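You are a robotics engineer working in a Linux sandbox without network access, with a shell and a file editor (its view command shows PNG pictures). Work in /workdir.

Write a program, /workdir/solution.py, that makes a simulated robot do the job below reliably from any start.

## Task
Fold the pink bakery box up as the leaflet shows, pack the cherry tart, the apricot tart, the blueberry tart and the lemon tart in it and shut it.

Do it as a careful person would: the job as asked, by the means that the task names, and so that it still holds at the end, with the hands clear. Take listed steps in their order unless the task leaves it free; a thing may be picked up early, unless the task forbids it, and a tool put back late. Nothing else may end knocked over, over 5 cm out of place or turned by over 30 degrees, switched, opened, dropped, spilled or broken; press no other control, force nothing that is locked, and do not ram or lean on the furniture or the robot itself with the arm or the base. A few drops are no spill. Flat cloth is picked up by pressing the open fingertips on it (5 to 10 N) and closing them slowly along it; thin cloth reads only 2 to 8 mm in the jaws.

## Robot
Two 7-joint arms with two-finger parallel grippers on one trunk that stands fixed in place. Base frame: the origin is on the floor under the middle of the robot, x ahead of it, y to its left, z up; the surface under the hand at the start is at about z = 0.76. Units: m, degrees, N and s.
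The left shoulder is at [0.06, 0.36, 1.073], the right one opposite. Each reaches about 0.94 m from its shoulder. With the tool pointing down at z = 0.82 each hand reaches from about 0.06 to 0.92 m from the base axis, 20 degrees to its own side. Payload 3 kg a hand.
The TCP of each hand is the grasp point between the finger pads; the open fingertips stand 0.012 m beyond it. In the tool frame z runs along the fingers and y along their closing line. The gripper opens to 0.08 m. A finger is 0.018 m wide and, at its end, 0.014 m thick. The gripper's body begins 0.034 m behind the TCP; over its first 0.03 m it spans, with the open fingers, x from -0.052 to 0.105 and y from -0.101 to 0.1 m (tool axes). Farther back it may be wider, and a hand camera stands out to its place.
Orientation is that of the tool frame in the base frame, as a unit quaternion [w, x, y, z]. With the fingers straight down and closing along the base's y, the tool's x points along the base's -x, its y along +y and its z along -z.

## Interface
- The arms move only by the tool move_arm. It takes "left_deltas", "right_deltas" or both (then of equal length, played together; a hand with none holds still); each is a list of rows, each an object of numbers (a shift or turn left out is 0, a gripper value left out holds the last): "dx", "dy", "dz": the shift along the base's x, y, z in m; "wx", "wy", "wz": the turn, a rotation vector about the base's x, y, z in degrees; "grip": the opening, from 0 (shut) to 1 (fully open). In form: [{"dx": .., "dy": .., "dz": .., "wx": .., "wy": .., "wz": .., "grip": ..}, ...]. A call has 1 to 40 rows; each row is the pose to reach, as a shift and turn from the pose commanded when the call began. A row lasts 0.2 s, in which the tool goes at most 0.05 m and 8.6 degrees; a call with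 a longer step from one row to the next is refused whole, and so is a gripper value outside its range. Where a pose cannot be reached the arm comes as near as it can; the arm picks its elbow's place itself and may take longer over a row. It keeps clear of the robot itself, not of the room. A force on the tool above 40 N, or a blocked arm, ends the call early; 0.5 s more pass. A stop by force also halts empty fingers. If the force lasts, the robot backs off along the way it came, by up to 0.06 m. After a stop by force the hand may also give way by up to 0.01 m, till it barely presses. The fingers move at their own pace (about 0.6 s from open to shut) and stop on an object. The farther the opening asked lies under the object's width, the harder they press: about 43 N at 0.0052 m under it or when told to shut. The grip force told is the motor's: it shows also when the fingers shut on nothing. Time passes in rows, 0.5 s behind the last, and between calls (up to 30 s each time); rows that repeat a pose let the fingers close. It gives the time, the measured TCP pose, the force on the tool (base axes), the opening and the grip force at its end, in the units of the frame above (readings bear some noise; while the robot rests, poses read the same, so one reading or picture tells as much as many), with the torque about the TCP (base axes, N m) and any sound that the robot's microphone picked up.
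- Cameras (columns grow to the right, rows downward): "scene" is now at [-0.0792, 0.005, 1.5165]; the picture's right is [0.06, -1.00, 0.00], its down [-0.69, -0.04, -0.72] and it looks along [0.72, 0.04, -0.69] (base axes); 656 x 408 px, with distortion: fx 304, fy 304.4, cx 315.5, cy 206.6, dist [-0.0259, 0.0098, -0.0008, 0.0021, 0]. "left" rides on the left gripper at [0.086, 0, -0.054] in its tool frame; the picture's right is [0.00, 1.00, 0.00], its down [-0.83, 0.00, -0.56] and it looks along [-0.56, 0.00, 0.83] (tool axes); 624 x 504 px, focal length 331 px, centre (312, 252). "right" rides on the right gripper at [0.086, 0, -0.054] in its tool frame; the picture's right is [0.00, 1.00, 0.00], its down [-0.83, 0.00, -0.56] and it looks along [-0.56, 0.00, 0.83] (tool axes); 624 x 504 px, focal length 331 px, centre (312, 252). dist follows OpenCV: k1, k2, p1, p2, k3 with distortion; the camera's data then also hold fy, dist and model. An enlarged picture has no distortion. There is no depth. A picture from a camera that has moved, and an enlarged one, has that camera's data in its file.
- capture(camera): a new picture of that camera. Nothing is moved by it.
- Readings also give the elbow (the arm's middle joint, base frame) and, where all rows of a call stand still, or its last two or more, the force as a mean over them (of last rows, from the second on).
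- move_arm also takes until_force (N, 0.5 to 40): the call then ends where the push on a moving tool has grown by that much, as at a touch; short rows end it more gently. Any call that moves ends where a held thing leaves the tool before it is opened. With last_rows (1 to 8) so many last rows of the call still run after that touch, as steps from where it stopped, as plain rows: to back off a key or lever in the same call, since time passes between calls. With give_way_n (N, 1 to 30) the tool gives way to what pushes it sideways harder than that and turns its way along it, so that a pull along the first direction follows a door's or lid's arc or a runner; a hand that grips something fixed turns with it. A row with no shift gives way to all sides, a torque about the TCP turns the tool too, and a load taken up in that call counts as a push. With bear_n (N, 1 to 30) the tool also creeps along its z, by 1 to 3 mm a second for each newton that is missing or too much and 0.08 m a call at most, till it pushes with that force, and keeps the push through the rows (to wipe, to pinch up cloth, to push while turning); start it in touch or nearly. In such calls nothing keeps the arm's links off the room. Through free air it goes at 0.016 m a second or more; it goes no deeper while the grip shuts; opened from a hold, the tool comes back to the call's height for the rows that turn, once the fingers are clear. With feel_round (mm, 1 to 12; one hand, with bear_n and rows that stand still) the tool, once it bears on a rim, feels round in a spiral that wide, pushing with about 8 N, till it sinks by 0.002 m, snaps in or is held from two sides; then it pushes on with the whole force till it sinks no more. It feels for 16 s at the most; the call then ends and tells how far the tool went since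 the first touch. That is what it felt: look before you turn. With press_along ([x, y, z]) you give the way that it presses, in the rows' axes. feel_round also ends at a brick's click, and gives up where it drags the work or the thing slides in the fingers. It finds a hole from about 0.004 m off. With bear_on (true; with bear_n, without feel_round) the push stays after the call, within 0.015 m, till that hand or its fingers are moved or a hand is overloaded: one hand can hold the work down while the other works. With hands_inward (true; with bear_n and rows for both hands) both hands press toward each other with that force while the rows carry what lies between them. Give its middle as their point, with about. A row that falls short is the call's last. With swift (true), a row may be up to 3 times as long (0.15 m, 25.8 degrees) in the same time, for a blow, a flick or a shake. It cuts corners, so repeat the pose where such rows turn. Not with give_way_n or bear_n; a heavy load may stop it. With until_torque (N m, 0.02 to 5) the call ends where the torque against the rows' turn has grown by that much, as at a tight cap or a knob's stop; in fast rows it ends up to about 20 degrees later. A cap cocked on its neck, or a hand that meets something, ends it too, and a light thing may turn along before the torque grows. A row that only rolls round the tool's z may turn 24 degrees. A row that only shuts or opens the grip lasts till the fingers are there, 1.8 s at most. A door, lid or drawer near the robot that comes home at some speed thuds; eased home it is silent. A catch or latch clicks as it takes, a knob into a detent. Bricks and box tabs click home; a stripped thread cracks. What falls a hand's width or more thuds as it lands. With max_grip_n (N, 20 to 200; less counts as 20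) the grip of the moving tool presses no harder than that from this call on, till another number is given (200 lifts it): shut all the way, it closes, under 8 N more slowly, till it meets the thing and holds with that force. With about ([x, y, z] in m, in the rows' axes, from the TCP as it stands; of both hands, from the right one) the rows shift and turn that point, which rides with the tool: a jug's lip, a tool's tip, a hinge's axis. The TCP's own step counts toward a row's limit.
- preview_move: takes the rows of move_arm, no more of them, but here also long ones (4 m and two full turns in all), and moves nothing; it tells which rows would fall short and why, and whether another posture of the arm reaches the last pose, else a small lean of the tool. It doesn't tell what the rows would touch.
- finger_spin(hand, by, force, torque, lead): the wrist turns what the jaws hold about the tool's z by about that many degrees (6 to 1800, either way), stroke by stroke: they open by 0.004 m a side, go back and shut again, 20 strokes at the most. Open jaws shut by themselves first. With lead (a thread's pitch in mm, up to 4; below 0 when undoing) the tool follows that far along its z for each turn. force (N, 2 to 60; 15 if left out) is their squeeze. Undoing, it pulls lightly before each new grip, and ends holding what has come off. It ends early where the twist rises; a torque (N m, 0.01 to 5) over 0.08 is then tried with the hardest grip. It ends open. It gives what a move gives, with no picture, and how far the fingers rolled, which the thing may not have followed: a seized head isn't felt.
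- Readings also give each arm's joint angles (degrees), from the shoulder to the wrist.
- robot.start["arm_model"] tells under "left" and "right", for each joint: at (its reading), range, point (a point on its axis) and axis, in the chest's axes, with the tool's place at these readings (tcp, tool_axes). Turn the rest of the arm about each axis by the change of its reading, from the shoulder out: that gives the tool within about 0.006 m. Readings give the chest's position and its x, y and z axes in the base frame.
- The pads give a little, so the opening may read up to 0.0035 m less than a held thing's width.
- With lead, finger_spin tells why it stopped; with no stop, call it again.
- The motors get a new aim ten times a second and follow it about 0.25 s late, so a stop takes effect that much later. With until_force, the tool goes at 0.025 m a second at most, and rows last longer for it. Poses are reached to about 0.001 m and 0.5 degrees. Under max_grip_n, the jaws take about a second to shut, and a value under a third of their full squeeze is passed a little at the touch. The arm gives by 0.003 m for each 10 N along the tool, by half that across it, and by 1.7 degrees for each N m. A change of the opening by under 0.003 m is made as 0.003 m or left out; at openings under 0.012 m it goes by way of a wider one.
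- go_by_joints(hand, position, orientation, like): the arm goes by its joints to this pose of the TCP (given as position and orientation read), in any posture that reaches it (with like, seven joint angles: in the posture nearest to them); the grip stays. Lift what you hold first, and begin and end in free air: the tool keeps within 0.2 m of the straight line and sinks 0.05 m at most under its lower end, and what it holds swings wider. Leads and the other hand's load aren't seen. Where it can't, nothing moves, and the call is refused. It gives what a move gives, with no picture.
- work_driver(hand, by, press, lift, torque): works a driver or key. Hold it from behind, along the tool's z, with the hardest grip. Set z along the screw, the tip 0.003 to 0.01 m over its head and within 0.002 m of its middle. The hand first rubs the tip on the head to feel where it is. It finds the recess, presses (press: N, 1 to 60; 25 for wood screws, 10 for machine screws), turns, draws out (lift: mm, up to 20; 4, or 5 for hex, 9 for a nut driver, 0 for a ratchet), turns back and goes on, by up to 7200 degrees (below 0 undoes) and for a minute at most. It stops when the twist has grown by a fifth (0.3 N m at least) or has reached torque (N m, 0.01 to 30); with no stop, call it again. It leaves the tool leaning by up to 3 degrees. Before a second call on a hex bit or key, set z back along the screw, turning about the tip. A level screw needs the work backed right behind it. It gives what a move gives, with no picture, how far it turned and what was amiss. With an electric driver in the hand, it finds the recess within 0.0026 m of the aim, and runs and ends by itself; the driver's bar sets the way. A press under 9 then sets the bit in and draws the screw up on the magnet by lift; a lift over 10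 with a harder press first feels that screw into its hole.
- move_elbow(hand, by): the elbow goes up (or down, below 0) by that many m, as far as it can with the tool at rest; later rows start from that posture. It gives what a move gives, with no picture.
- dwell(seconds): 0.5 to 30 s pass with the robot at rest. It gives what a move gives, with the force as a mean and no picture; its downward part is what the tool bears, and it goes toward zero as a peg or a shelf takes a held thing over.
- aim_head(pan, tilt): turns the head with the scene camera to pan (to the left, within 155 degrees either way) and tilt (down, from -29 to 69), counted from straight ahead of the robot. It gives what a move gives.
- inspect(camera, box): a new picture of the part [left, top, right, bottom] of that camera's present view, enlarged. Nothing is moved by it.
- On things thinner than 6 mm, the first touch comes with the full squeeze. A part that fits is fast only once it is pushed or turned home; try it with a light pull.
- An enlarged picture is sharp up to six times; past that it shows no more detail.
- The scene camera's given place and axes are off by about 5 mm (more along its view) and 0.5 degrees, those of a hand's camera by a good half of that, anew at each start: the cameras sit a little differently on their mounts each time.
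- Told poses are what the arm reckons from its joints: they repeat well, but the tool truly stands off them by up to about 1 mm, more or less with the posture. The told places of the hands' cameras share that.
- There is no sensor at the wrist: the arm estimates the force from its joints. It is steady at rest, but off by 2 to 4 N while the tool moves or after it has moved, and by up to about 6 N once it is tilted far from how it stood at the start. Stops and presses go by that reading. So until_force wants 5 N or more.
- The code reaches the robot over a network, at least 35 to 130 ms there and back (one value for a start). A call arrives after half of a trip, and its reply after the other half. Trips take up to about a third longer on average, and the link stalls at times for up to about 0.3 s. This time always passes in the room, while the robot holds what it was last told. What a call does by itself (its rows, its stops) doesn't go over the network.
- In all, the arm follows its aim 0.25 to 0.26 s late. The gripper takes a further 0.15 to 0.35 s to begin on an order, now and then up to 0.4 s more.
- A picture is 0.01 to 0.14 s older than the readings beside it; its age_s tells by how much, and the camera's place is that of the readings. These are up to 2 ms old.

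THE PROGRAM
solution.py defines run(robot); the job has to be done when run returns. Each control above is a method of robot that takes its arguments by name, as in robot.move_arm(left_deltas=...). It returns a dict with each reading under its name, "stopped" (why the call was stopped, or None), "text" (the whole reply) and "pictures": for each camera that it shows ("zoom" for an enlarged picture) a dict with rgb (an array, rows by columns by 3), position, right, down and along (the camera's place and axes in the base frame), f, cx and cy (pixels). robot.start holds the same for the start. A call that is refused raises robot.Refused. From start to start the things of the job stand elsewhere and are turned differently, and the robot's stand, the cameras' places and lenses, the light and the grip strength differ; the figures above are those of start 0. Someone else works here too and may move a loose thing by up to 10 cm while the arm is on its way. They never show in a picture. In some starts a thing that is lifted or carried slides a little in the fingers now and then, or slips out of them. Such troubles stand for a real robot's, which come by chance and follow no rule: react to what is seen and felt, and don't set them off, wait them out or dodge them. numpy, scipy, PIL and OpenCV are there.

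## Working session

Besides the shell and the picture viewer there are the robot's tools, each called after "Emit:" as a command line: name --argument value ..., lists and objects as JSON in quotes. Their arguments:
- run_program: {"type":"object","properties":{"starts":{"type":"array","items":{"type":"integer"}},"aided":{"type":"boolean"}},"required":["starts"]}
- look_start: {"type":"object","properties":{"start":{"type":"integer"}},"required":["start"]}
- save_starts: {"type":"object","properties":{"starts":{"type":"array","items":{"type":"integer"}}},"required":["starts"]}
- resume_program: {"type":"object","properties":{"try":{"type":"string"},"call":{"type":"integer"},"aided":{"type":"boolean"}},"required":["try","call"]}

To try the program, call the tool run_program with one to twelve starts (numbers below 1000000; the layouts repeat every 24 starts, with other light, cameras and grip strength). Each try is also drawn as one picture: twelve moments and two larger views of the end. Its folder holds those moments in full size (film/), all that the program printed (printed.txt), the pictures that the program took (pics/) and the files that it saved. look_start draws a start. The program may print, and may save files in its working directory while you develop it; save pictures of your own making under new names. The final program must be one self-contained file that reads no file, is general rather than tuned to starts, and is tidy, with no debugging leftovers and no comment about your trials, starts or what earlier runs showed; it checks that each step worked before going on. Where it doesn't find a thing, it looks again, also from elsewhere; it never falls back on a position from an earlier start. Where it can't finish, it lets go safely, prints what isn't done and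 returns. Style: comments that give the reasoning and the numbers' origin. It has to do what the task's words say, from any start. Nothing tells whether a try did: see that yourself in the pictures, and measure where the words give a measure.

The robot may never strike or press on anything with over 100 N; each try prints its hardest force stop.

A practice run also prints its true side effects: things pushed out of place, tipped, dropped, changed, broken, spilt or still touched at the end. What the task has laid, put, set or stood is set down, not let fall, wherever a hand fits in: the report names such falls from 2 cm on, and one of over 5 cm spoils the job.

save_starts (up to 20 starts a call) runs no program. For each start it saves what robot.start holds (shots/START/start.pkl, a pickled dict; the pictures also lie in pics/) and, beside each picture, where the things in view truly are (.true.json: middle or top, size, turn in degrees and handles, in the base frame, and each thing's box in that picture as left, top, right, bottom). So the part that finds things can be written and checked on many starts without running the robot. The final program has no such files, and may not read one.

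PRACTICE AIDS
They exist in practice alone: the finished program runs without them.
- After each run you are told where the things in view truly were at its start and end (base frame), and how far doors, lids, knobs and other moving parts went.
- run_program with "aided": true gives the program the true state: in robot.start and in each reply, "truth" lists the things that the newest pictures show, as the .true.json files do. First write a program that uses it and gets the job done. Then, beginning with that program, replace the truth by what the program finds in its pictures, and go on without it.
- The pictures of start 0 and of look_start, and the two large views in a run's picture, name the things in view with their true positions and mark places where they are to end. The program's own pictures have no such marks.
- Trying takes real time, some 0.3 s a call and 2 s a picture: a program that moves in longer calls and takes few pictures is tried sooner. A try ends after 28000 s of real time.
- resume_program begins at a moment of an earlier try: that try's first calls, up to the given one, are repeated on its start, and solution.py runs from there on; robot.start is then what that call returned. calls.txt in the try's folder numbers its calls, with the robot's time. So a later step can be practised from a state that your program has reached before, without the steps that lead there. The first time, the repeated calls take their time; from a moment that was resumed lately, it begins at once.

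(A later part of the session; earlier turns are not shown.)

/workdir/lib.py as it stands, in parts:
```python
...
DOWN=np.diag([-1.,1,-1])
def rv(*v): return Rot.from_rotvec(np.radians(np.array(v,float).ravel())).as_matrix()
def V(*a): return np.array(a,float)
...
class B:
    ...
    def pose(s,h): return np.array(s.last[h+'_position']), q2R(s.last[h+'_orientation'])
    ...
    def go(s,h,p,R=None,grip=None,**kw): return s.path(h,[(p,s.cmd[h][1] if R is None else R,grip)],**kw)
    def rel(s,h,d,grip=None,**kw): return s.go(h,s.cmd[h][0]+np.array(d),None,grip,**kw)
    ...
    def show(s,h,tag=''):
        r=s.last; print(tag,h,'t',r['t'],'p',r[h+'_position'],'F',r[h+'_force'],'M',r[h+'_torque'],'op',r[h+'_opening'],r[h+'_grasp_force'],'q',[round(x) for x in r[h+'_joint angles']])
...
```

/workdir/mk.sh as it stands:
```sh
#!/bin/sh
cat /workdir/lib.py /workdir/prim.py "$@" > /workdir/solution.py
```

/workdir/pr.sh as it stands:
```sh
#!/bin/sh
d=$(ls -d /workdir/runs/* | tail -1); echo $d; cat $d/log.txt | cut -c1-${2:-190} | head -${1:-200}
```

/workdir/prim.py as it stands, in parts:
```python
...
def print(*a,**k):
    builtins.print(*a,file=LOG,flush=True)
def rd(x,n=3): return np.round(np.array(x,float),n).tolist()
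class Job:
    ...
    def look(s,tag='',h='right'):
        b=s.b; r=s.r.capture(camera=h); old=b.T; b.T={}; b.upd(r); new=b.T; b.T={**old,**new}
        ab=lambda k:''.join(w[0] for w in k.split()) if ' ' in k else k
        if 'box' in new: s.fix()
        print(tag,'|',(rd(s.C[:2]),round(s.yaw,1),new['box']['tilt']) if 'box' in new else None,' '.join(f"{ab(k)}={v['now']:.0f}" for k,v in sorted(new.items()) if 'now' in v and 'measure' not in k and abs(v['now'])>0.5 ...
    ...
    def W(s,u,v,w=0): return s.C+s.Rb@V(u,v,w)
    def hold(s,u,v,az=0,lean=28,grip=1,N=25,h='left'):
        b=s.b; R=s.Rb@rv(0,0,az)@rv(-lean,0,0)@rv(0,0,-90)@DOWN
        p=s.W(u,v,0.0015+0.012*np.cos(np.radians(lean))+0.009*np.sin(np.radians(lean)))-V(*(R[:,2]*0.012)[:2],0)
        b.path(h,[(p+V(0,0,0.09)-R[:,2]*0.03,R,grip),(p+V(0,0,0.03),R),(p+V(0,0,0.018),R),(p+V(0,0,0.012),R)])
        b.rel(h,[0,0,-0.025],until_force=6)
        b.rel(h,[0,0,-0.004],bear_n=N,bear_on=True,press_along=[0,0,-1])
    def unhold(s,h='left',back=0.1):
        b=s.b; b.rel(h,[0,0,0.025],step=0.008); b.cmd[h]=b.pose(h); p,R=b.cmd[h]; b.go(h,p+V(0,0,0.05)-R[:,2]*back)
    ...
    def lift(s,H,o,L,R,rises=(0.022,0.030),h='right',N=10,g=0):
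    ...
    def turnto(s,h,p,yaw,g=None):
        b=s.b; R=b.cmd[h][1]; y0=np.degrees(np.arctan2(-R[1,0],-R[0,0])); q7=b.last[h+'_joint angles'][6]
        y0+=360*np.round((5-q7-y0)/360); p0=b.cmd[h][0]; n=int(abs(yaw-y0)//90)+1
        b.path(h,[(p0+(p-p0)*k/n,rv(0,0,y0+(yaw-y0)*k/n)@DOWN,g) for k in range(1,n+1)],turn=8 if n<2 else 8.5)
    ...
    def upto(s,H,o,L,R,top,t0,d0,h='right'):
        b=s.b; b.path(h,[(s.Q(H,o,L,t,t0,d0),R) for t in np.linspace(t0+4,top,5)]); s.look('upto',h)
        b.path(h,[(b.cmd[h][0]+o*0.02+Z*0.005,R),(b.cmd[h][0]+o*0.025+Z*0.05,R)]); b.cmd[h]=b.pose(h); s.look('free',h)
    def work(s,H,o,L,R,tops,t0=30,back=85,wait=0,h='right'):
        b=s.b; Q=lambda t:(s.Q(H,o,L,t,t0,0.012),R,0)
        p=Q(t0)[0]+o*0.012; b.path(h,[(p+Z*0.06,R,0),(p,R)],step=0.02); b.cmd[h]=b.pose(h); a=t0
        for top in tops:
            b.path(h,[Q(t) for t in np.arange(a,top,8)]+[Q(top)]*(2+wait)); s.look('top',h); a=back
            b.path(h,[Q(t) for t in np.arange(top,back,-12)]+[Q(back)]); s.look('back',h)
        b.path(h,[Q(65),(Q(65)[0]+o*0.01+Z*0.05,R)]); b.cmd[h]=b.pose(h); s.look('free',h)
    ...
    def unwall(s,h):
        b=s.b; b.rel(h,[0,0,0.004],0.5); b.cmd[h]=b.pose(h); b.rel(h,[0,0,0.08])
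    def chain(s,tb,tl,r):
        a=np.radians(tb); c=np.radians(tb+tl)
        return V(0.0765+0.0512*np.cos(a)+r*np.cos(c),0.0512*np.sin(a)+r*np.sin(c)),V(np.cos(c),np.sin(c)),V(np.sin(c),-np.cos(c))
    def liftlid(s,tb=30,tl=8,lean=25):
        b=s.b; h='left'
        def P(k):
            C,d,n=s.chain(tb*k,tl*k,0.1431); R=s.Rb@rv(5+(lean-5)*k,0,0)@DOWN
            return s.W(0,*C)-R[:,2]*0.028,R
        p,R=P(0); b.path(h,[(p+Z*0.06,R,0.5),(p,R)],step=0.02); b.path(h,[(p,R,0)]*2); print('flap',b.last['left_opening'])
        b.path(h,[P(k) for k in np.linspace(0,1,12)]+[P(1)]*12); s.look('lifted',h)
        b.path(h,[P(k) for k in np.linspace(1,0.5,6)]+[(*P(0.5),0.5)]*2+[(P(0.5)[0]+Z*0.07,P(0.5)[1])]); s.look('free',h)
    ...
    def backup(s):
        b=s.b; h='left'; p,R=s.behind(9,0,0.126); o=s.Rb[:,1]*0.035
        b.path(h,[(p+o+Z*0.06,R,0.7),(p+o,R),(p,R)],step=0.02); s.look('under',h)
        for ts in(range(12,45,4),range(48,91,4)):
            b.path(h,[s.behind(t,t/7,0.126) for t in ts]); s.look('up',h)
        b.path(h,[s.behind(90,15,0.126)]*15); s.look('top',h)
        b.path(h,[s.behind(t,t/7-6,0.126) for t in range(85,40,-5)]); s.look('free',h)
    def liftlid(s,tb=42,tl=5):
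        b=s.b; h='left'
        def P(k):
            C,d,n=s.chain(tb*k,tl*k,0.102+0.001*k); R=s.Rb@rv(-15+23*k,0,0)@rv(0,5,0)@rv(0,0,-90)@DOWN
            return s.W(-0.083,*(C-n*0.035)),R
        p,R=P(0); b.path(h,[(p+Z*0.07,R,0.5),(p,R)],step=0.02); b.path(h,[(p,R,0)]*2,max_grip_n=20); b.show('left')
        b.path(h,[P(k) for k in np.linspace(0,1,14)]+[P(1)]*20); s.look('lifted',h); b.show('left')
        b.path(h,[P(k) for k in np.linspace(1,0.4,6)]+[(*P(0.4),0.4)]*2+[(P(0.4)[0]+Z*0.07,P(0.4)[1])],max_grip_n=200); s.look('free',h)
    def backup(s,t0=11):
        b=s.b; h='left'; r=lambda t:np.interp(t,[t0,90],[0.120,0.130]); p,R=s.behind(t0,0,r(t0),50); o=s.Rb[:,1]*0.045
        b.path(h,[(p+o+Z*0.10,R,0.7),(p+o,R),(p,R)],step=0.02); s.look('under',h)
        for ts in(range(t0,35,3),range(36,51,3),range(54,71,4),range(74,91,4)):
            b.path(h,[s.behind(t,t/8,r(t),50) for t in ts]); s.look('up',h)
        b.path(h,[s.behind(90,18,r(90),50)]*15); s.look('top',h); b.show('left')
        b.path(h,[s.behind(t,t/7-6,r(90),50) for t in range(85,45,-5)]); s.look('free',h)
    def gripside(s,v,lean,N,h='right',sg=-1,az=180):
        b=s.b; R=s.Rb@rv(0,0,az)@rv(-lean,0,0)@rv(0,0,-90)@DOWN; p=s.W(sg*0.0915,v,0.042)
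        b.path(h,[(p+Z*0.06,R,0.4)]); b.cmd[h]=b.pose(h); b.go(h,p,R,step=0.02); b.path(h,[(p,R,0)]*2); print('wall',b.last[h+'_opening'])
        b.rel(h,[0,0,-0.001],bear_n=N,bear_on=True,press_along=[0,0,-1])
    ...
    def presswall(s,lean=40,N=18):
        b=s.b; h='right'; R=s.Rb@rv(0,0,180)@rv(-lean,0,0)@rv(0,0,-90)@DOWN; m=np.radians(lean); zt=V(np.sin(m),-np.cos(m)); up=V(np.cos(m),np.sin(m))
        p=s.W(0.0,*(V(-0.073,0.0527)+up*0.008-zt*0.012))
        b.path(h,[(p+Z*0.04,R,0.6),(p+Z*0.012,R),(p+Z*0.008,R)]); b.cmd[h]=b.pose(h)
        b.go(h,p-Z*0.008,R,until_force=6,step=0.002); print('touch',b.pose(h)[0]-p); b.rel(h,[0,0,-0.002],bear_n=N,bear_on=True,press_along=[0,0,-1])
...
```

```bash
cd /workdir && ls runs/050_start0/pics | tr '\n' ' '; cat mont.py; cat vis.py; cat kin.py
```

```text
214_right.json 214_right.png 215_right.json 215_right.png 229_right.json 229_right.png 238_right.json 238_right.png 240_right.json 240_right.png 242_right.json 242_right.png 246_right.json 246_right.png 248_right.json 248_right.png 251_right.json 251_right.png 259_right.json 259_right.png 268_right.json 268_right.png 270_right.json 270_right.png 272_right.json 272_right.png 277_right.json 277_right.png 279_right.json 279_right.png 281_right.json 281_right.png 285_right.json 285_right.png 297_left.json 297_left.png 305_left.json 305_left.png 308_left.json 308_left.png 310_left.json 310_left.png 313_right.json 313_right.png 318_right.json 318_right.png 322_left.json 322_left.png 325_left.json 325_left.png 327_left.json 327_left.png 331_left.json 331_left.png 333_left.json 333_left.png 337_left.json 337_left.png 339_left.json 339_left.png 341_left.json 341_left.png 343_left.json 343_left.png 345_left.json 345_left.png 347_left.json 347_left.png 349_left.json 349_left.png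 357_right.json 357_right.png 361_right.json 361_right.png 363_left.json 363_left.png 365_left.json 365_left.png 367_left.json 367_left.png 369_left.json 369_left.png 371_left.json 371_left.png 373_left.json 373_left.png 375_left.json 375_left.png 379_right.json 379_right.png 381_left.json 381_left.png 384_left.json 384_left.png 386_left.json 386_left.png 388_left.json 388_left.png 390_left.json 390_left.png 392_left.json 392_left.png 396_right.json 396_right.png import sys
from PIL import Image
out=sys.argv[1]; nc=int(sys.argv[2]); sc=float(sys.argv[3]); fs=sys.argv[4:]
ims=[Image.open(f).convert('RGB') for f in fs]
ims=[i.resize((int(i.width*sc),int(i.height*sc)),Image.LANCZOS) for i in ims]
w=max(i.width for i in ims); h=max(i.height for i in ims)
W=Image.new('RGB',(w*nc,h*((len(ims)+nc-1)//nc)))
for k,i in enumerate(ims): W.paste(i,((k%nc)*w,(k//nc)*h))
W.save(out)
import json,numpy as np,cv2
from PIL import Image
def load(f):
    c=json.load(open(f[:-4]+'.json')); c['rgb']=np.array(Image.open(f).convert('RGB'))
    for k in('position','right','down','along'): c[k]=np.array(c[k])
    return c
def project(c,P):
    d=np.asarray(P)-c['position']; z=d@c['along']; x=d@c['right']/z; y=d@c['down']/z
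    if c.get('dist') is not None:
        k1,k2,p1,p2,k3=c['dist']; r2=x*x+y*y; g=1+k1*r2+k2*r2**2+k3*r2**3
        x,y=x*g+2*p1*x*y+p2*(r2+2*x*x),y*g+p1*(r2+2*y*y)+2*p2*x*y
    return np.stack([c['cx']+c['f']*x,c['cy']+c.get('fy',c['f'])*y],-1)
def ortho(c,ctr,yaw,xr,yr,res,z=0.763):
    a=np.radians(yaw); u=np.arange(xr[0],xr[1],res); v=np.arange(yr[0],yr[1],res)
    U,V=np.meshgrid(u,v,indexing='ij')
    P=np.stack([ctr[0]+np.cos(a)*U-np.sin(a)*V,ctr[1]+np.sin(a)*U+np.cos(a)*V,0*U+z],-1)
    px=project(c,P).astype(np.float32)
    return cv2.remap(c['rgb'],px[...,0],px[...,1],cv2.INTER_CUBIC)
import numpy as np, pickle
from scipy.spatial.transform import Rotation as Rot
def rv(v): return Rot.from_rotvec(np.radians(v)).as_matrix()
DOWN=np.diag([-1.,1,-1])
class Arm:
    def __init__(s,start,h):
        m=start['arm_model'][h]; s.at=np.radians(m['at']); s.lo,s.hi=np.radians(m['range']).T
        s.pt=np.array(m['point'])+np.array(start['chest position']); s.ax=np.array(m['axis']); s.ax/=np.linalg.norm(s.ax,axis=1)[:,None]
        s.tcp=np.array(m['tcp'])+np.array(start['chest position']); s.R=Rot.from_matrix(np.array(m['tool_axes']).T).as_matrix()
        s.K=[np.array([[0,-a[2],a[1]],[a[2],0,-a[0]],[-a[1],a[0],0]]) for a in s.ax]; s.K2=[k@k for k in s.K]
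    def fk(s,q):
        R=np.eye(3); t=np.zeros(3); P=np.empty((7,3)); A=np.empty((7,3))
        for i in range(7):
            P[i]=R@s.pt[i]+t; A[i]=R@s.ax[i]; d=q[i]-s.at[i]
            Ri=np.eye(3)+np.sin(d)*s.K[i]+(1-np.cos(d))*s.K2[i]
            t=t+R@(s.pt[i]-Ri@s.pt[i]); R=R@Ri
        return R@s.tcp+t,R@s.R,P,A
    def ik(s,p,R,q,it=60,margin=0.05,ref=None):
        q=q.copy()
        for _ in range(it):
            p0,R0,P,A=s.fk(q); E=R@R0.T
            w=Rot.from_matrix(E).as_rotvec()
            e=np.r_[p-p0,0.3*w]
            if np.abs(e).max()<2e-4 and ref is None: break
            J=np.vstack([np.cross(A,p0-P).T,0.3*A.T])
            free=np.ones(7,bool)
            for _ in range(2):
                Jf=J*free; Ji=Jf.T@np.linalg.inv(Jf@Jf.T+3e-4*np.eye(6)); dq=Ji@e
                if ref is not None: dq+= (np.eye(7)-Ji@Jf)@((ref-q)*free)*0.2
                bad=((q+dq>s.hi-margin)&(dq>0))|((q+dq<s.lo+margin)&(dq<0))
                if not (bad&((q>s.hi-margin-1e-6)|(q<s.lo+margin+1e-6))).any(): break
                free&=~bad
            dq*=min(1,0.4/np.abs(dq).max()); q=np.clip(q+dq,s.lo+margin,s.hi-margin)
        p0,R0,P,A=s.fk(q)
        return q,np.linalg.norm(p-p0)+0.3*np.linalg.norm(Rot.from_matrix(R@R0.T).as_rotvec())
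if __name__=='__main__':
    st=pickle.load(open('shots/0/start.pkl','rb')); a=Arm(st,'right'); l=Arm(st,'left')
    print(a.fk(np.radians([13.6, 46.0, 4.2, 46.7, 7.7, 119.8, 19.1]))[:2])
    # left arm reach at the table for tilts
    for tilt in (0,20,40,55):
        out=[]
        for x in (0.55,0.6,0.65,0.7,0.75):
            y=0.1
            while True:
                d=np.array([x-0.06,y-0.36,0]); az=np.degrees(np.arctan2(d[1],d[0]))
                q,e=l.ik(np.array([x,y,0.775]),rv([0,0,az])@rv([0,-tilt,0])@DOWN,np.radians([-az,60,0,70,0,50,0]),it=100)
                if e>1e-3: break
                y-=0.01
            out.append(round(y+0.01,2))
        print(tilt,out)
```

```bash
cd /workdir && sed -n 236,256p runs/050_start0/calls.txt | cut -c1-220; python3 mont.py /tmp/m.png 2 1.0 runs/050_start0/film/05_424s.png runs/050_start0/film/04_402s.png runs/050_start0/pics/285_right.png runs/050_start0/pics/297_left.png
```

```text
236 406.3 s capture
237 407.9 s move_arm
238 409.4 s move_arm
239 410.4 s move_arm
240 410.6 s capture
241 413.6 s move_arm
242 417.0 s move_arm
243 418.5 s move_arm
244 419.4 s move_arm
245 421.4 s move_arm
246 422.5 s move_arm
247 423.7 s move_arm
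248 424.8 s move_arm
249 425.7 s move_arm
250 430.1 s move_arm
251 430.2 s capture
252 431.4 s move_arm
253 432.4 s move_arm
254 434.2 s move_arm
255 435.5 s move_arm
256 438.1 s move_arm
```

View /tmp/m.png

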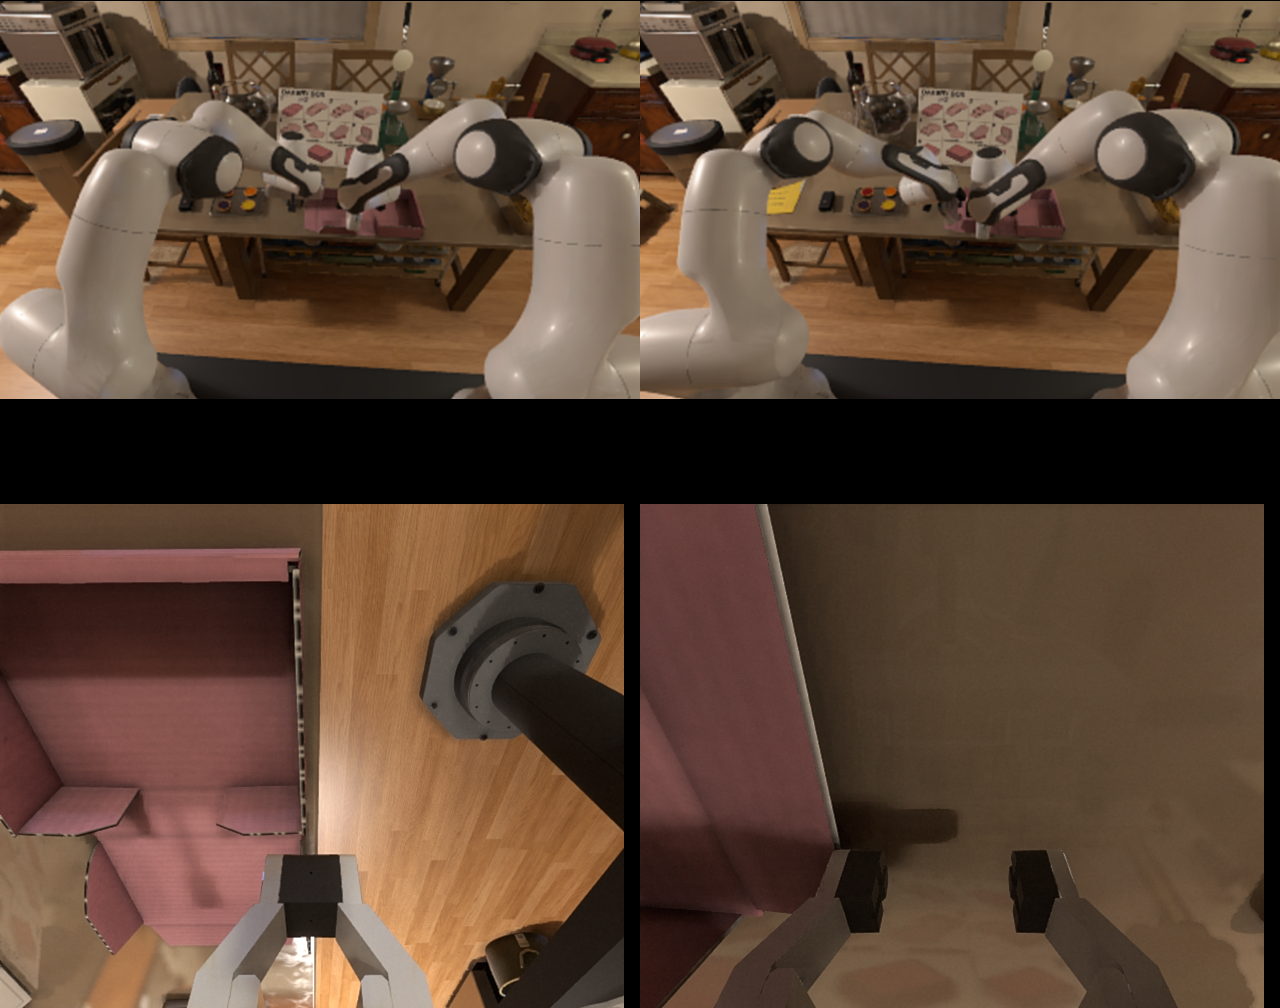

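```bash
cd /workdir
cat > ex/e37.py <<'E'
def run(robot):
    j=Job(robot); b=j.b; j.look(); W=j.W
    b.rel('right',[0,-0.06,0.02]); b.rel('left',[0,0.06,0.04])
    op=b.path
    def path(h,way,*a,**k):
        r=op(h,way,*a,**k)
        if j.dbg: print('     ',h,rd(r[h+'_position'],4),r['left_force'],r['right_force'],r['stopped'],r['t'])
        return r
    b.path=path; j.dbg=False
    RR=j.Rb@rv(0,0,90)@DOWN
    j.hold(0.0,0.258,0,lean=30,grip=0.6)
    j.turnto('right',W(0.14,0.1,0.12),j.yaw+90,0)
    for sg in(1,-1):
        H=W(sg*0.087,0.192); o=sg*j.Rb[:,0]
        H,th,d0=j.lift(H,o,0.043,RR,rises=(0.019,0.026)); j.upto(H,o,0.043,RR,70,th,d0)
        j.work(H,o,0.043,RR,[165],back=75,wait=25)
        if sg==1: b.path('right',[(W(0.13,0.13,0.12),RR),(W(-0.14,0.13,0.12),RR)])
    b.go('right',W(-0.1,0.0,0.14)); j.unhold(back=0.02); j.look()
    RL=j.Rb@DOWN; j.dbg=True
    b.go('left',W(0.04,0.36,0.12),RL,0.5)
    j.hold(-0.02,0.16,180,lean=6,h='right',N=25,grip=0.4)
    H=W(0.04,0.2708); o=j.Rb[:,1]
    H,th,d0=j.lift(H,o,0.042,RL,rises=(0.019,0.026),h='left',g=0.04); j.upto(H,o,0.042,RL,70,th,d0,h='left'); j.dbg=False
    j.unhold('right',back=0.02); j.look()
    j.gripside(-0.038,30,24); j.look()
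    j.work(W(0,0.2708),o,0.042,RL,[125],back=60,wait=25,h='left')
    j.liftlid(); j.backup()
E
./mk.sh ex/e37.py
```

```text
(no output)
```

Emit:
resume_program --try "043_start0" --call 174 --aided true

```text
start 0: the program ran to its end; ended at 510 s after 125 calls; force stops 0; side effects: bakery box lid is still touched; bakery box left side is still touched; picture: runs/051_start0/film.png
truly, at the start (base frame, m): pink bakery box middle [0.686, -0.222, 0.761], turned 2.0 degrees; cherry tart middle [0.727, 0.36, 0.774], turned -85.0 degrees; pink bakery box inside top [0.686, -0.22, 0.763], turned 2.0 degrees; apricot tart middle [0.734, 0.272, 0.774], turned -62.0 degrees; blueberry tart middle [0.655, 0.354, 0.774], turned -39.0 degrees; lemon tart middle [0.662, 0.267, 0.774], turned -16.0 degrees; measure button middle [0.657, 0.497, 0.789], slid to -0.0 (shut 0.0, open 0.003); tin tart tray middle [0.695, 0.313, 0.766], turned -85.0 degrees; laser measure middle [0.675, 0.5, 0.773], turned 8.0 degrees; pink bakery box left back ear middle [0.566, -0.124, 0.761], turned to 0.0 degrees (shut 90.0, open 0.0); pink bakery box left side middle [0.569, -0.226, 0.761], turned to -0.0 degrees (shut 90.0, open 0.0); pink bakery box left lid wing middle [0.573, -0.023, 0.761], turned to 0.0 degrees (shut 90.0, open 0.0); pink bakery box back wall middle [0.683, -0.12, 0.761], turned to -0.0 degrees (shut 90.0, open 0.0); pink bakery box lid middle [0.679, -0.023, 0.761], turned to 0.0 degrees (shut 90.0, open 0.0); pink bakery box left front ear middle [0.573, -0.329, 0.761], turned to -0.0 degrees (shut 90.0, open 0.0); pink bakery box lid flap middle [0.676, 0.07, 0.761], turned to 0.0 degrees (shut 90.0, open 0.0)
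truly, at the end (base frame, m): pink bakery box middle [0.656, -0.251, 0.762], turned 0.0 degrees; cherry tart middle [0.727, 0.36, 0.774], turned -85.0 degrees; pink bakery box inside top [0.656, -0.25, 0.763], turned 0.0 degrees; apricot tart middle [0.734, 0.272, 0.774], turned -62.0 degrees; blueberry tart middle [0.655, 0.354, 0.774], turned -39.0 degrees; lemon tart middle [0.662, 0.267, 0.774], turned -16.0 degrees; pink bakery box lid flap middle [0.656, -0.063, 0.93], turned to 70.0 degrees (shut 90.0, open 0.0); pink bakery box left side middle [0.564, -0.251, 0.787], turned to 89.8 degrees (shut 90.0, open 0.0); pink bakery box lid middle [0.656, -0.096, 0.855], turned to 5.0 degrees (shut 90.0, open 0.0); pink bakery box inner wall middle [0.656, -0.321, 0.787], turned to 89.9 degrees (shut 90.0, open 0.0); pink bakery box wall top middle [0.656, -0.325, 0.813], turned to 89.3 degrees (shut 90.0, open 0.0); pink bakery box front wall middle [0.656, -0.328, 0.787], turned to 89.4 degrees (shut 90.0, open 0.0); pink bakery box right lid wing middle [0.742, -0.11, 0.87], turned to 92.6 degrees (shut 90.0, open 0.0); pink bakery box left lid wing middle [0.57, -0.109, 0.87], turned to 93.0 degrees (shut 90.0, open 0.0); pink bakery box left back ear middle [0.593, -0.177, 0.787], turned to 88.5 degrees (shut 90.0, open 0.0); pink bakery box right front ear middle [0.718, -0.325, 0.787], turned to 89.6 degrees (shut 90.0, open 0.0)
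truly, parts that move: measure button slides from 0 (shut) to 3 (open) mm: -0 at the start, -0 to -0 on the way, -0 at the end; pink bakery box left back ear turns from 90 (shut) to 0 (open) degrees: 0 at the start, 0 to 90 on the way, 88.5 at the end; pink bakery box left side turns from 90 (shut) to 0 (open) degrees: -0 at the start, -0 to 90.2 on the way, 89.8 at the end; pink bakery box left lid wing turns from 90 (shut) to 0 (open) degrees: 0 at the start, 0 to 158.2 on the way, 93 at the end; pink bakery box back wall turns from 90 (shut) to 0 (open) degrees: -0 at the start, -0 to 90.5 on the way, 47.1 at the end; pink bakery box lid turns from 90 (shut) to 0 (open) degrees: 0 at the start, -2.6 to 16.7 on the way, 5 at the end; pink bakery box left front ear turns from 90 (shut) to 0 (open) degrees: -0 at the start, -0 to 89.6 on the way, 89.6 at the end; pink bakery box lid flap turns from 90 (shut) to 0 (open) degrees: 0 at the start, 0 to 121.6 on the way, 70 at the end
```

```bash
cd /workdir && ./pr.sh 100 170 | tail -n +14; tail -1 $(ls -d runs/* | tail -1)/calls.txt
```

```text
top | ([0.656, -0.251], 1.0, 0) iw=90 lbe=88 lfe=90 llw=158 ls=89 rlw=93 rs=90 wt=89 F [2.5, 1.3, 7.2] [1.4, 0.6, 24.1] t 400.6
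back | ([0.656, -0.251], 1.0, 0) iw=90 lbe=88 lfe=90 llw=93 ls=89 rlw=93 rs=90 wt=89 F [2.7, 0.4, 2.1] [0.8, 0.7, 24.4] t 403.2
free | ([0.656, -0.251], 1.0, 0) iw=90 lbe=88 lfe=90 llw=93 ls=89 rlw=93 rs=90 wt=89 F [1.7, 1.1, 1.6] [1.4, 0.5, 23.3] t 404.7
 | ([0.653, -0.25], 1.0, 0) fw=89 iw=90 lbe=88 lfe=90 llw=93 ls=89 rlw=93 wt=89 F [1.3, 2.0, 4.5] [-0.9, -0.4, 0.3] t 409.4
      left [0.6864, 0.1115, 0.8818] [-0.7, -1.0, 1.5] [1.2, 2.3, 4.1] None 412.5
      right [0.6317, -0.0909, 0.7878] [-0.3, -0.1, 1.0] [0.5, 1.9, 2.6] None 415.1
      right [0.6314, -0.0908, 0.7758] [-0.7, 0.6, 0.6] [-0.4, 1.9, 3.5] stopped in row 1 (right hand): the force on the tool changed by as much as was asked; the commande
      right [0.6321, -0.0906, 0.7752] [-0.5, 0.6, 0.3] [-6.6, -0.3, 20.9] None 417.5
      left [0.6858, 0.1024, 0.8027] [-0.5, 0.3, 1.7] [-7.8, -1.4, 26.3] None 418.7
      left [0.6864, 0.1028, 0.7807] [-0.1, -0.1, 1.9] [-6.5, -1.1, 24.9] None 419.8
      left [0.6866, 0.1032, 0.7723] [0.2, -0.4, 1.9] [-7.4, -1.4, 26.1] stopped in row 1 (left hand): the force on the tool changed by as much as was asked; the commanded
      left [0.6863, 0.0983, 0.7723] [0.7, 1.4, 1.2] [-6.9, -1.2, 25.3] stopped in row 6 (left hand): the force on the tool changed by as much as was asked; the commanded 
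      left [0.6863, 0.0978, 0.7723] [0.0, 5.8, 2.0] [-7.0, -1.2, 25.3] None 423.8
      left [0.6878, 0.093, 0.7899] [1.9, 7.8, 0.2] [-6.6, -2.0, 25.9] None 428.3
z0 0.7723 edge 0.0014 th 28 | ([0.654, -0.25], 0.0, 0) iw=90 lbe=88 llw=93 ls=89 lf=24 rbe=88 rlw=93 rs=90 F [-6.6, -2.0, 25.9] [1.9, 7.8, 0.2] t 428.3
      left [0.6867, 0.1004, 0.7904] [-0.1, -0.4, 1.3] [-6.5, -1.8, 26.2] None 430.2
      left [0.6873, 0.1034, 0.7902] [-0.4, -0.5, 1.6] [-6.1, -1.4, 25.5] None 431.1
      left [0.6871, 0.1033, 0.7801] [-0.2, 0.2, 1.8] [-6.4, -1.8, 25.6] None 432.1
      left [0.6865, 0.1029, 0.7724] [-0.8, 0.7, 2.0] [-6.2, -1.3, 25.6] stopped in row 1 (left hand): the force on the tool changed by as much as was asked; the commanded
      left [0.6865, 0.0968, 0.7725] [1.6, 2.8, 1.5] [-6.3, -2.0, 26.0] stopped in row 9 (left hand): the force on the tool changed by as much as was asked; the commanded 
      left [0.6867, 0.096, 0.7722] [0.1, 6.3, 2.5] [-5.9, -1.8, 25.7] None 436.6
      left [0.6877, 0.0838, 0.798] [-1.4, 5.9, 1.9] [-5.2, -2.2, 25.6] None 442.4
z0 0.7724 edge -0.0015 th 48 | ([0.654, -0.251], 0.0, 0) iw=90 lbe=88 llw=93 ls=89 lf=46 rbe=88 rlw=93 rs=90 F [-5.2, -2.2, 25.6] [-1.4, 5.9, 1.9] t 442.4
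      left [0.688, 0.0709, 0.8071] [0.4, 4.8, 4.1] [-5.0, -1.8, 25.2] None 444.2
upto | ([0.654, -0.251], 0.0, 0) iw=90 lbe=88 llw=93 ls=89 lf=67 rbe=88 rlw=93 rs=90 wt=89 F [-5.0, -1.8, 25.2] [0.4, 4.8, 4.1] t 444.2
      left [0.6864, 0.094, 0.8551] [-1.8, 0.6, 1.1] [-4.6, -2.3, 24.8] None 445.6
free | ([0.654, -0.251], 0.0, 0) iw=90 lbe=88 llw=93 ls=89 lf=31 rbe=88 rlw=93 rs=90 wt=89 F [-4.6, -2.3, 24.8] [-1.8, 0.6, 1.1] t 445.6
 | ([0.653, -0.251], 0.0, 0) iw=90 lbe=88 llw=93 ls=89 lf=31 rbe=88 rlw=93 wt=89 F [1.9, 2.1, 2.6] [-1.5, 0.1, 0.7] t 448.2
wall 0.0029
 | ([0.654, -0.251], 0.0, 0) fw=89 iw=90 lbe=88 llw=93 ls=90 lf=31 rlw=93 wt=89 F [-3.2, 1.9, 20.7] [-1.2, -1.3, 0.5] t 454.1
top | ([0.655, -0.252], 0.0, 0) fw=89 iw=90 lbe=88 llw=93 ls=90 lid=1 lf=122 rlw=93 wt=89 F [-1.5, 2.1, 22.6] [-0.1, 3.9, 1.3] t 464.4
back | ([0.655, -0.252], 0.0, 0) fw=89 iw=90 lbe=88 llw=93 ls=90 lf=70 rlw=93 wt=89 F [-2.8, 0.4, 24.9] [-1.3, 0.1, 2.0] t 466.6
free | ([0.655, -0.252], 0.0, 0) fw=89 iw=90 lbe=88 llw=93 ls=90 lf=70 rlw=93 wt=89 F [-2.4, 0.7, 25.7] [-1.0, 0.8, 1.1] t 468.1
 left t 475.6 p [0.5725, -0.0226, 0.7967] F [0.1, -1.1, 3.2] M [-0.09, -0.02, -0.16] op 0.0029 21.3 q [7, 42, 28, 109, -6, 29, -57]
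lifted | ([0.656, -0.252], -1.0, 0) bw=47 fw=89 iw=90 lbe=88 lfe=90 llw=94 ls=90 lid=-3 lf=70 rlw=93 rs=90 wt=89 F [-1.7, 0.3, 25.2] [0.4, 2.8, 0.3] t 483.8
 left t 483.8 p [0.5726, -0.0929, 0.8956] F [0.4, 2.8, 0.3] M [0.17, -0.54, 0.08] op 0.0031 22.7 q [27, 42, 20, 84, -17, 66, -38]
free | ([0.657, -0.253], -1.0, 0) bw=16 fw=89 iw=90 lbe=88 lfe=90 llw=93 ls=90 lid=-1 lf=70 rfe=90 rs=90 wt=89 F [0.0, 1.8, 23.0] [0.3, 0.5, 1.1] t 487.1
under | ([0.656, -0.252], 0.0, 0) bw=16 fw=89 iw=90 lbe=88 llw=93 ls=90 lid=-1 lf=70 rlw=93 wt=89 F [-1.0, 2.0, 23.2] [0.1, -0.7, 0.3] t 495.5
up | ([0.656, -0.251], 0.0, 0) bw=32 fw=89 iw=90 lbe=88 llw=93 ls=90 lid=4 lf=70 rlw=93 rs=90 wt=89 F [-0.7, 1.9, 22.8] [-1.4, -0.8, -1.6] t 497.9
up | ([0.656, -0.251], 0.0, 0) bw=46 fw=89 iw=90 lbe=88 llw=93 ls=90 lid=8 lf=70 rfe=90 rlw=93 wt=89 F [-1.4, 1.8, 22.7] [-0.8, 0.4, -1.0] t 499.9
up | ([0.656, -0.251], 0.0, 0) bw=69 fw=89 iw=90 lbe=88 llw=93 ls=90 lid=9 lf=70 rfe=90 rlw=93 rs=90 wt=89 F [-1.6, 1.6, 25.1] [-0.5, 0.2, -0.6] t 501.6
up | ([0.656, -0.251], 0.0, 0) bw=90 fw=89 iw=90 lbe=90 llw=93 ls=90 lid=10 lf=70 rlw=93 wt=89 F [-0.7, 1.8, 23.6] [-0.1, 0.4, 0.3] t 503.4
top | ([0.656, -0.251], 0.0, 0) bw=90 fw=89 iw=90 lbe=90 llw=93 ls=90 lid=17 lf=70 rlw=93 wt=89 F [-0.5, 1.8, 23.0] [-0.4, 0.5, 0.4] t 507.2
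 left t 507.2 p [0.6566, -0.1973, 0.9388] F [-0.4, 0.5, 0.4] M [-0.07, 0.01, -0.32] op 0.056 0.1 q [27, 48, 17, 78, 52, 35, 86]
free | ([0.656, -0.251], 0.0, 0) bw=47 fw=89 iw=90 lbe=88 llw=93 ls=90 lid=5 lf=70 rfe=90 rlw=93 wt=89 F [-1.0, 0.5, 23.7] [-0.1, -1.4, 0.7] t 509.8
299 509.9 s capture
```

```bash
cd /workdir && cat > ex/e38.py <<'E'
def run(robot):
    j=Job(robot); b=j.b; j.look(); W=j.W; h='left'; o=j.Rb[:,1]
    def lp(tb,tl,r,tau,u=-0.02):
        m=np.radians(tau); zt=V(-np.sin(m),-np.cos(m)); up=V(-np.cos(m),np.sin(m))
        C,d,n=j.chain(tb,tl,r); F=C+n*(0.0015+max(0,-0.0135*(up@n)))
        return W(u,*(F-0.04*up-0.012*zt)),j.Rb@rv(-tau,0,0)@DOWN,1.0
    tau=lambda tl,r=0.069:min(50,np.degrees(np.arccos((r*np.sin(np.radians(tl))+0.0015)/0.08)))
    def rp(tl,th,s=0.027,lean=25,off=0):
        m=np.radians(lean); zt=V(np.sin(m),-np.cos(m)); up=V(np.cos(m),np.sin(m))
        C,d,n=j.chain(90,tl,0.1431); a=np.radians(90+tl+th); F=C+s*V(np.cos(a),np.sin(a))+(0.0015+off)*V(np.sin(a),-np.cos(a))
        return W(0.0,*(F-0.008*up-0.011*zt)),j.Rb@rv(0,0,180)@rv(-lean,0,0)@rv(0,0,-90)@DOWN,0.3
    b.rel(h,[0,0.05,0.0]); b.rel(h,[0,0.04,0.03])
    p,R,g=lp(47,5,0.122,50)
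    b.path(h,[(p+o*0.06+Z*0.06,R,1)])
    j.unwall('right'); j.look(); j.presswall(lean=50); j.look()
    b.path(h,[(p+o*0.04,R),(p,R)],step=0.02); j.look('under',h); b.show(h)
    b.path(h,[lp(t,5+(t-47)/8,0.122,50) for t in range(50,91,4)]); j.look('up',h)
    b.path(h,[lp(90,13,r,50) for r in np.linspace(0.122,0.069,8)]); j.look('slid',h)
    for a,c in((15,37),(38,45),(46,53),(54,61),(62,66)):
        b.path(h,[lp(90,t,0.069,tau(t)) for t in np.linspace(a,c-1,6)]); j.look(c,h)
    b.show(h)
    b.rel('right',Z*0.01,step=0.004); b.cmd['right']=b.pose('right'); b.rel('right',-o*0.03)
    b.path('right',[rp(65,70,off=0.025),rp(65,70,off=0.01)]); b.cmd['right']=b.pose('right'); j.look('ready',h)
    for a,c in((68,80),(80,92),(92,106)):
        b.path('right',[rp(65,t) for t in np.linspace(a,c,5)]); j.look(c,h)
    j.look()
    for t in (68,71,74,77):
        b.path(h,[lp(90,t,0.069,tau(t))]); b.path('right',[rp(t,np.interp(t,[65,77],[106,101]))]); j.look(t,h)
    b.path('right',[rp(77,101,off=0.006)]); j.look('rel',h); b.rel('right',-o*0.02+Z*0.01); j.look('rel',h)
    for t in (81,85,88,90):
        b.path(h,[lp(90,t,0.069,tau(t))]); j.look(t,h)
    b.rel(h,o*0.01+Z*0.01); b.rel(h,o*0.03+Z*0.08); j.look('away',h); robot.dwell(seconds=20); j.look('away',h); j.look()
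E
./mk.sh ex/e38.py
```

```text
(no output)
```

Emit:
resume_program --try "051_start0" --call 299 --aided true

```text
start 0: the program ran to its end; ended at 586 s after 68 calls; force stops 0; side effects: none; picture: runs/052_start0/film.png
truly, at the start (base frame, m): pink bakery box middle [0.686, -0.222, 0.761], turned 2.0 degrees; cherry tart middle [0.727, 0.36, 0.774], turned -85.0 degrees; pink bakery box inside top [0.686, -0.22, 0.763], turned 2.0 degrees; apricot tart middle [0.734, 0.272, 0.774], turned -62.0 degrees; blueberry tart middle [0.655, 0.354, 0.774], turned -39.0 degrees; lemon tart middle [0.662, 0.267, 0.774], turned -16.0 degrees; measure button middle [0.657, 0.497, 0.789], slid to -0.0 (shut 0.0, open 0.003); tin tart tray middle [0.695, 0.313, 0.766], turned -85.0 degrees; laser measure middle [0.675, 0.5, 0.773], turned 8.0 degrees; pink bakery box left back ear middle [0.566, -0.124, 0.761], turned to 0.0 degrees (shut 90.0, open 0.0); pink bakery box left side middle [0.569, -0.226, 0.761], turned to -0.0 degrees (shut 90.0, open 0.0); pink bakery box left lid wing middle [0.573, -0.023, 0.761], turned to 0.0 degrees (shut 90.0, open 0.0); pink bakery box back wall middle [0.683, -0.12, 0.761], turned to -0.0 degrees (shut 90.0, open 0.0); pink bakery box lid middle [0.679, -0.023, 0.761], turned to 0.0 degrees (shut 90.0, open 0.0); pink bakery box left front ear middle [0.573, -0.329, 0.761], turned to -0.0 degrees (shut 90.0, open 0.0); pink bakery box lid flap middle [0.676, 0.07, 0.761], turned to 0.0 degrees (shut 90.0, open 0.0)
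truly, at the end (base frame, m): pink bakery box middle [0.654, -0.255, 0.761], turned 1.0 degrees; cherry tart middle [0.727, 0.36, 0.774], turned -85.0 degrees; apricot tart middle [0.734, 0.272, 0.774], turned -62.0 degrees; blueberry tart middle [0.655, 0.354, 0.774], turned -39.0 degrees; lemon tart middle [0.662, 0.267, 0.774], turned -16.0 degrees; pink bakery box wall top middle [0.655, -0.328, 0.813], turned to 89.4 degrees (shut 90.0, open 0.0); pink bakery box front wall middle [0.655, -0.331, 0.787], turned to 89.4 degrees (shut 90.0, open 0.0); pink bakery box lid flap middle [0.655, -0.32, 0.793], turned to 87.7 degrees (shut 90.0, open 0.0); pink bakery box inner wall middle [0.655, -0.324, 0.787], turned to 89.8 degrees (shut 90.0, open 0.0); pink bakery box left front ear middle [0.592, -0.329, 0.787], turned to 89.6 degrees (shut 90.0, open 0.0); pink bakery box lid middle [0.654, -0.247, 0.813], turned to 91.9 degrees (shut 90.0, open 0.0); pink bakery box back wall middle [0.653, -0.177, 0.787], turned to 87.5 degrees (shut 90.0, open 0.0); pink bakery box left back ear middle [0.59, -0.182, 0.787], turned to 89.4 degrees (shut 90.0, open 0.0); pink bakery box left lid wing middle [0.568, -0.252, 0.794], turned to 92.9 degrees (shut 90.0, open 0.0); pink bakery box right side middle [0.745, -0.253, 0.787], turned to 90.0 degrees (shut 90.0, open 0.0); pink bakery box left side middle [0.562, -0.256, 0.787], turned to 89.8 degrees (shut 90.0, open 0.0)
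truly, parts that move: measure button slides from 0 (shut) to 3 (open) mm: -0 at the start, -0 to -0 on the way, -0 at the end; pink bakery box left back ear turns from 90 (shut) to 0 (open) degrees: 0 at the start, 0 to 90 on the way, 89.4 at the end; pink bakery box left side turns from 90 (shut) to 0 (open) degrees: -0 at the start, -0 to 90.2 on the way, 89.8 at the end; pink bakery box left lid wing turns from 90 (shut) to 0 (open) degrees: 0 at the start, 0 to 158.2 on the way, 92.9 at the end; pink bakery box back wall turns from 90 (shut) to 0 (open) degrees: -0 at the start, -0 to 90.5 on the way, 87.5 at the end; pink bakery box lid turns from 90 (shut) to 0 (open) degrees: 0 at the start, -2.6 to 91.9 on the way, 91.9 at the end; pink bakery box left front ear turns from 90 (shut) to 0 (open) degrees: -0 at the start, -0 to 89.6 on the way, 89.6 at the end; pink bakery box lid flap turns from 90 (shut) to 0 (open) degrees: 0 at the start, 0 to 121.6 on the way, 87.7 at the end
```

```bash
cd /workdir && ./pr.sh 100 190
```

```text
/workdir/runs/052_start0
 | ([0.656, -0.251], 0.0, 0) bw=47 fw=89 iw=90 lbe=88 llw=93 ls=90 lid=5 lf=70 rfe=90 rlw=93 wt=89 F [-0.8, 0.6, 24.0] [-0.3, -1.5, 0.5] t 509.9
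 | ([0.656, -0.251], 0.0, 0) bw=41 fw=89 iw=90 lbe=88 llw=93 ls=90 lid=4 lf=70 rfe=90 rlw=93 wt=89 F [0.2, 1.6, 3.8] [-0.6, -0.7, -0.8] t 517.7
touch [0.0009 0.0001 0.0004]
 | ([0.656, -0.251], 0.0, 0) fw=90 iw=90 lbe=88 llw=93 ls=90 lid=4 lf=70 rbe=88 rfe=90 rs=90 wt=89 F [-0.5, 2.7, 17.5] [-0.4, -1.7, 0.5] t 522.4
under | ([0.656, -0.251], 0.0, 0) bw=47 fw=90 iw=90 lbe=88 llw=93 ls=90 lid=5 lf=70 rlw=93 wt=89 F [-0.3, 1.8, 18.3] [-0.8, -0.5, 0.3] t 524.5
 left t 524.5 p [0.636, -0.0179, 0.8635] F [-0.8, -0.5, 0.3] M [-0.16, -0.11, -0.49] op 0.0799 0.1 q [2, 40, 29, 105, 60, 32, -29]
up | ([0.656, -0.251], 0.0, 1) bw=90 fw=90 iw=90 lbe=90 lfe=90 llw=93 ls=90 lid=10 lf=70 rlw=93 wt=89 F [-0.5, 1.5, 18.1] [-0.3, -0.9, -0.6] t 527.5
slid | ([0.656, -0.251], 0.0, 0) bw=90 fw=90 iw=90 lbe=90 llw=93 ls=90 lid=12 lf=70 rlw=93 wt=89 F [-0.3, 1.7, 18.0] [-1.4, 0.6, 1.6] t 529.8
37 | ([0.656, -0.251], 0.0, 1) bw=90 fw=90 iw=90 lbe=90 llw=93 ls=90 lid=34 lf=70 rlw=93 wt=89 F [-0.4, 1.7, 17.9] [-1.0, -0.1, 1.0] t 531.8
45 | ([0.656, -0.251], 0.0, 0) bw=90 fw=90 iw=90 lbe=90 llw=93 ls=90 lid=42 lf=70 rlw=93 wt=89 F [-0.6, 1.6, 17.9] [-0.7, 1.4, 1.9] t 533.8
53 | ([0.656, -0.252], 0.0, 0) bw=90 fw=90 iw=90 lbe=90 llw=93 ls=90 lid=50 lf=70 rlw=93 wt=89 F [-0.7, 1.6, 17.8] [-0.1, 2.1, 2.4] t 535.8
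61 | ([0.656, -0.252], 0.0, 0) bw=90 fw=90 iw=90 lbe=90 lfe=90 llw=93 ls=90 lid=58 lf=70 rlw=93 wt=89 F [-0.8, 1.6, 17.3] [0.0, -0.7, 2.8] t 537.8
66 | ([0.656, -0.252], 0.0, 0) bw=90 fw=90 iw=90 lbe=90 lfe=90 llw=93 ls=90 lid=63 lf=69 rlw=93 wt=89 F [-0.6, 1.3, 17.1] [0.2, 0.7, 2.6] t 539.7
 left t 539.7 p [0.6358, -0.1976, 0.8297] F [0.2, 0.7, 2.6] M [-0.1, -0.05, -0.23] op 0.0799 0.0 q [33, 56, 12, 77, 39, 30, 7]
ready | ([0.656, -0.254], 0.0, 0) bw=90 fw=89 iw=90 lbe=90 lfe=90 llw=93 ls=90 lid=63 lf=67 rlw=93 wt=89 F [0.3, -1.3, 1.4] [-1.4, -0.8, 2.5] t 543.6
80 | ([0.656, -0.252], 0.0, 0) bw=90 fw=89 iw=90 lbe=90 lfe=90 llw=93 ls=90 lid=64 lf=81 rlw=93 wt=89 F [1.6, 0.0, 3.6] [-1.1, -0.2, 1.1] t 545.4
92 | ([0.656, -0.251], 0.0, 0) bw=90 fw=89 iw=90 lbe=90 lfe=90 llw=93 ls=90 lid=65 lf=94 rlw=93 wt=89 F [0.5, -1.1, 2.9] [-0.8, 0.3, 1.5] t 547.2
106 | ([0.656, -0.251], 0.0, 0) bw=90 fw=89 iw=90 lbe=90 lfe=90 llw=93 ls=90 lid=65 lf=108 rlw=93 wt=89 F [0.7, -0.8, 3.0] [-0.9, 1.3, 1.5] t 549.0
 | ([0.656, -0.251], 0.0, 0) bw=90 fw=89 iw=90 lbe=90 lfe=90 llw=93 ls=90 lid=65 lf=108 rbe=90 rlw=93 wt=89 F [0.7, -0.8, 3.0] [-0.9, 1.3, 1.5] t 549.0
68 | ([0.656, -0.25], 0.0, 0) bw=90 fw=89 iw=90 lbe=90 lfe=90 llw=93 ls=90 lid=67 lf=105 rbe=90 rlw=93 wt=89 F [1.1, -0.7, 3.9] [-0.4, 1.2, 4.6] t 550.9
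71 | ([0.656, -0.25], 0.0, 0) bw=88 fw=89 iw=90 lbe=90 lfe=90 llw=93 ls=90 lid=72 lf=102 rbe=90 rlw=93 wt=89 F [0.4, -0.6, 4.4] [-0.5, 0.5, 2.3] t 552.7
74 | ([0.656, -0.25], 0.0, 0) bw=88 fw=89 iw=90 lbe=90 lfe=90 llw=93 ls=90 lid=74 lf=102 rbe=90 rlw=93 wt=89 F [-0.2, -0.3, 4.6] [1.7, 1.9, 3.1] t 554.5
77 | ([0.656, -0.249], 0.0, 0) bw=89 fw=90 iw=90 lbe=90 lfe=90 llw=93 ls=90 lid=78 lf=98 rbe=90 rlw=93 wt=89 F [0.7, -1.9, 8.2] [-0.4, 2.7, 3.2] t 556.4
rel | ([0.656, -0.251], 0.0, 0) bw=88 fw=89 iw=90 lbe=90 lfe=90 llw=93 ls=90 lid=78 lf=95 rbe=90 rlw=93 wt=89 F [0.4, 3.1, 8.3] [-0.4, -0.7, 3.1] t 557.3
rel | ([0.656, -0.251], 0.0, 0) bw=87 fw=89 iw=90 lbe=89 lfe=90 llw=93 ls=90 lid=79 lf=94 rbe=89 rlw=93 wt=89 F [0.2, 1.4, 1.8] [-0.5, -1.3, 2.0] t 558.5
81 | ([0.656, -0.253], 0.0, 0) bw=87 fw=89 iw=90 lbe=89 llw=93 ls=90 lid=83 lf=93 rbe=89 rlw=93 rs=90 wt=89 F [0.0, 1.5, 1.7] [-1.2, -0.6, 3.1] t 559.5
85 | ([0.656, -0.253], 0.0, 0) bw=88 fw=89 iw=90 lbe=90 llw=93 ls=90 lid=87 lf=92 rbe=90 rlw=93 rs=90 wt=89 F [0.0, 1.6, 1.7] [-0.4, 0.0, 2.3] t 560.5
88 | ([0.655, -0.254], 1.0, 0) bw=87 fw=89 iw=90 lbe=89 llw=93 ls=90 lid=91 lf=89 rbe=90 rlw=93 rs=90 wt=89 F [0.0, 1.5, 1.9] [-1.6, -0.4, 2.4] t 561.5
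90 | ([0.654, -0.255], 1.0, 0) bw=88 fw=89 iw=90 lbe=89 llw=93 ls=90 lid=92 lf=88 rbe=90 rlw=93 rs=90 wt=89 F [0.1, 1.4, 1.9] [-0.1, -1.4, 2.2] t 562.4
away | ([0.654, -0.255], 1.0, 0) bw=88 fw=89 iw=90 lbe=89 lfe=90 llw=93 lid=92 lf=88 rbe=90 rlw=93 rs=90 wt=89 F [1.0, 2.3, 1.6] [0.4, -1.4, 1.9] t 564.8
away | ([0.654, -0.255], 1.0, 0) bw=88 fw=89 iw=90 lbe=89 lfe=90 llw=93 lid=92 lf=88 rbe=90 rlw=93 rs=90 wt=89 F [1.0, 2.3, 1.6] [0.4, -1.4, 1.9] t 564.8
 | ([0.654, -0.255], 1.0, 0) bw=88 fw=89 iw=90 lbe=89 lfe=90 llw=93 lid=92 lf=88 rlw=93 rs=90 wt=89 F [1.0, 2.3, 1.6] [0.4, -1.4, 1.9] t 564.8
```

```bash
cd /workdir; ls runs/052_start0/film
```

```text
00_304s.png
01_320s.png
02_338s.png
03_376s.png
04_399s.png
05_421s.png
06_444s.png
07_468s.png
08_495s.png
09_549s.png
10_586s.png
11_586s.png
```

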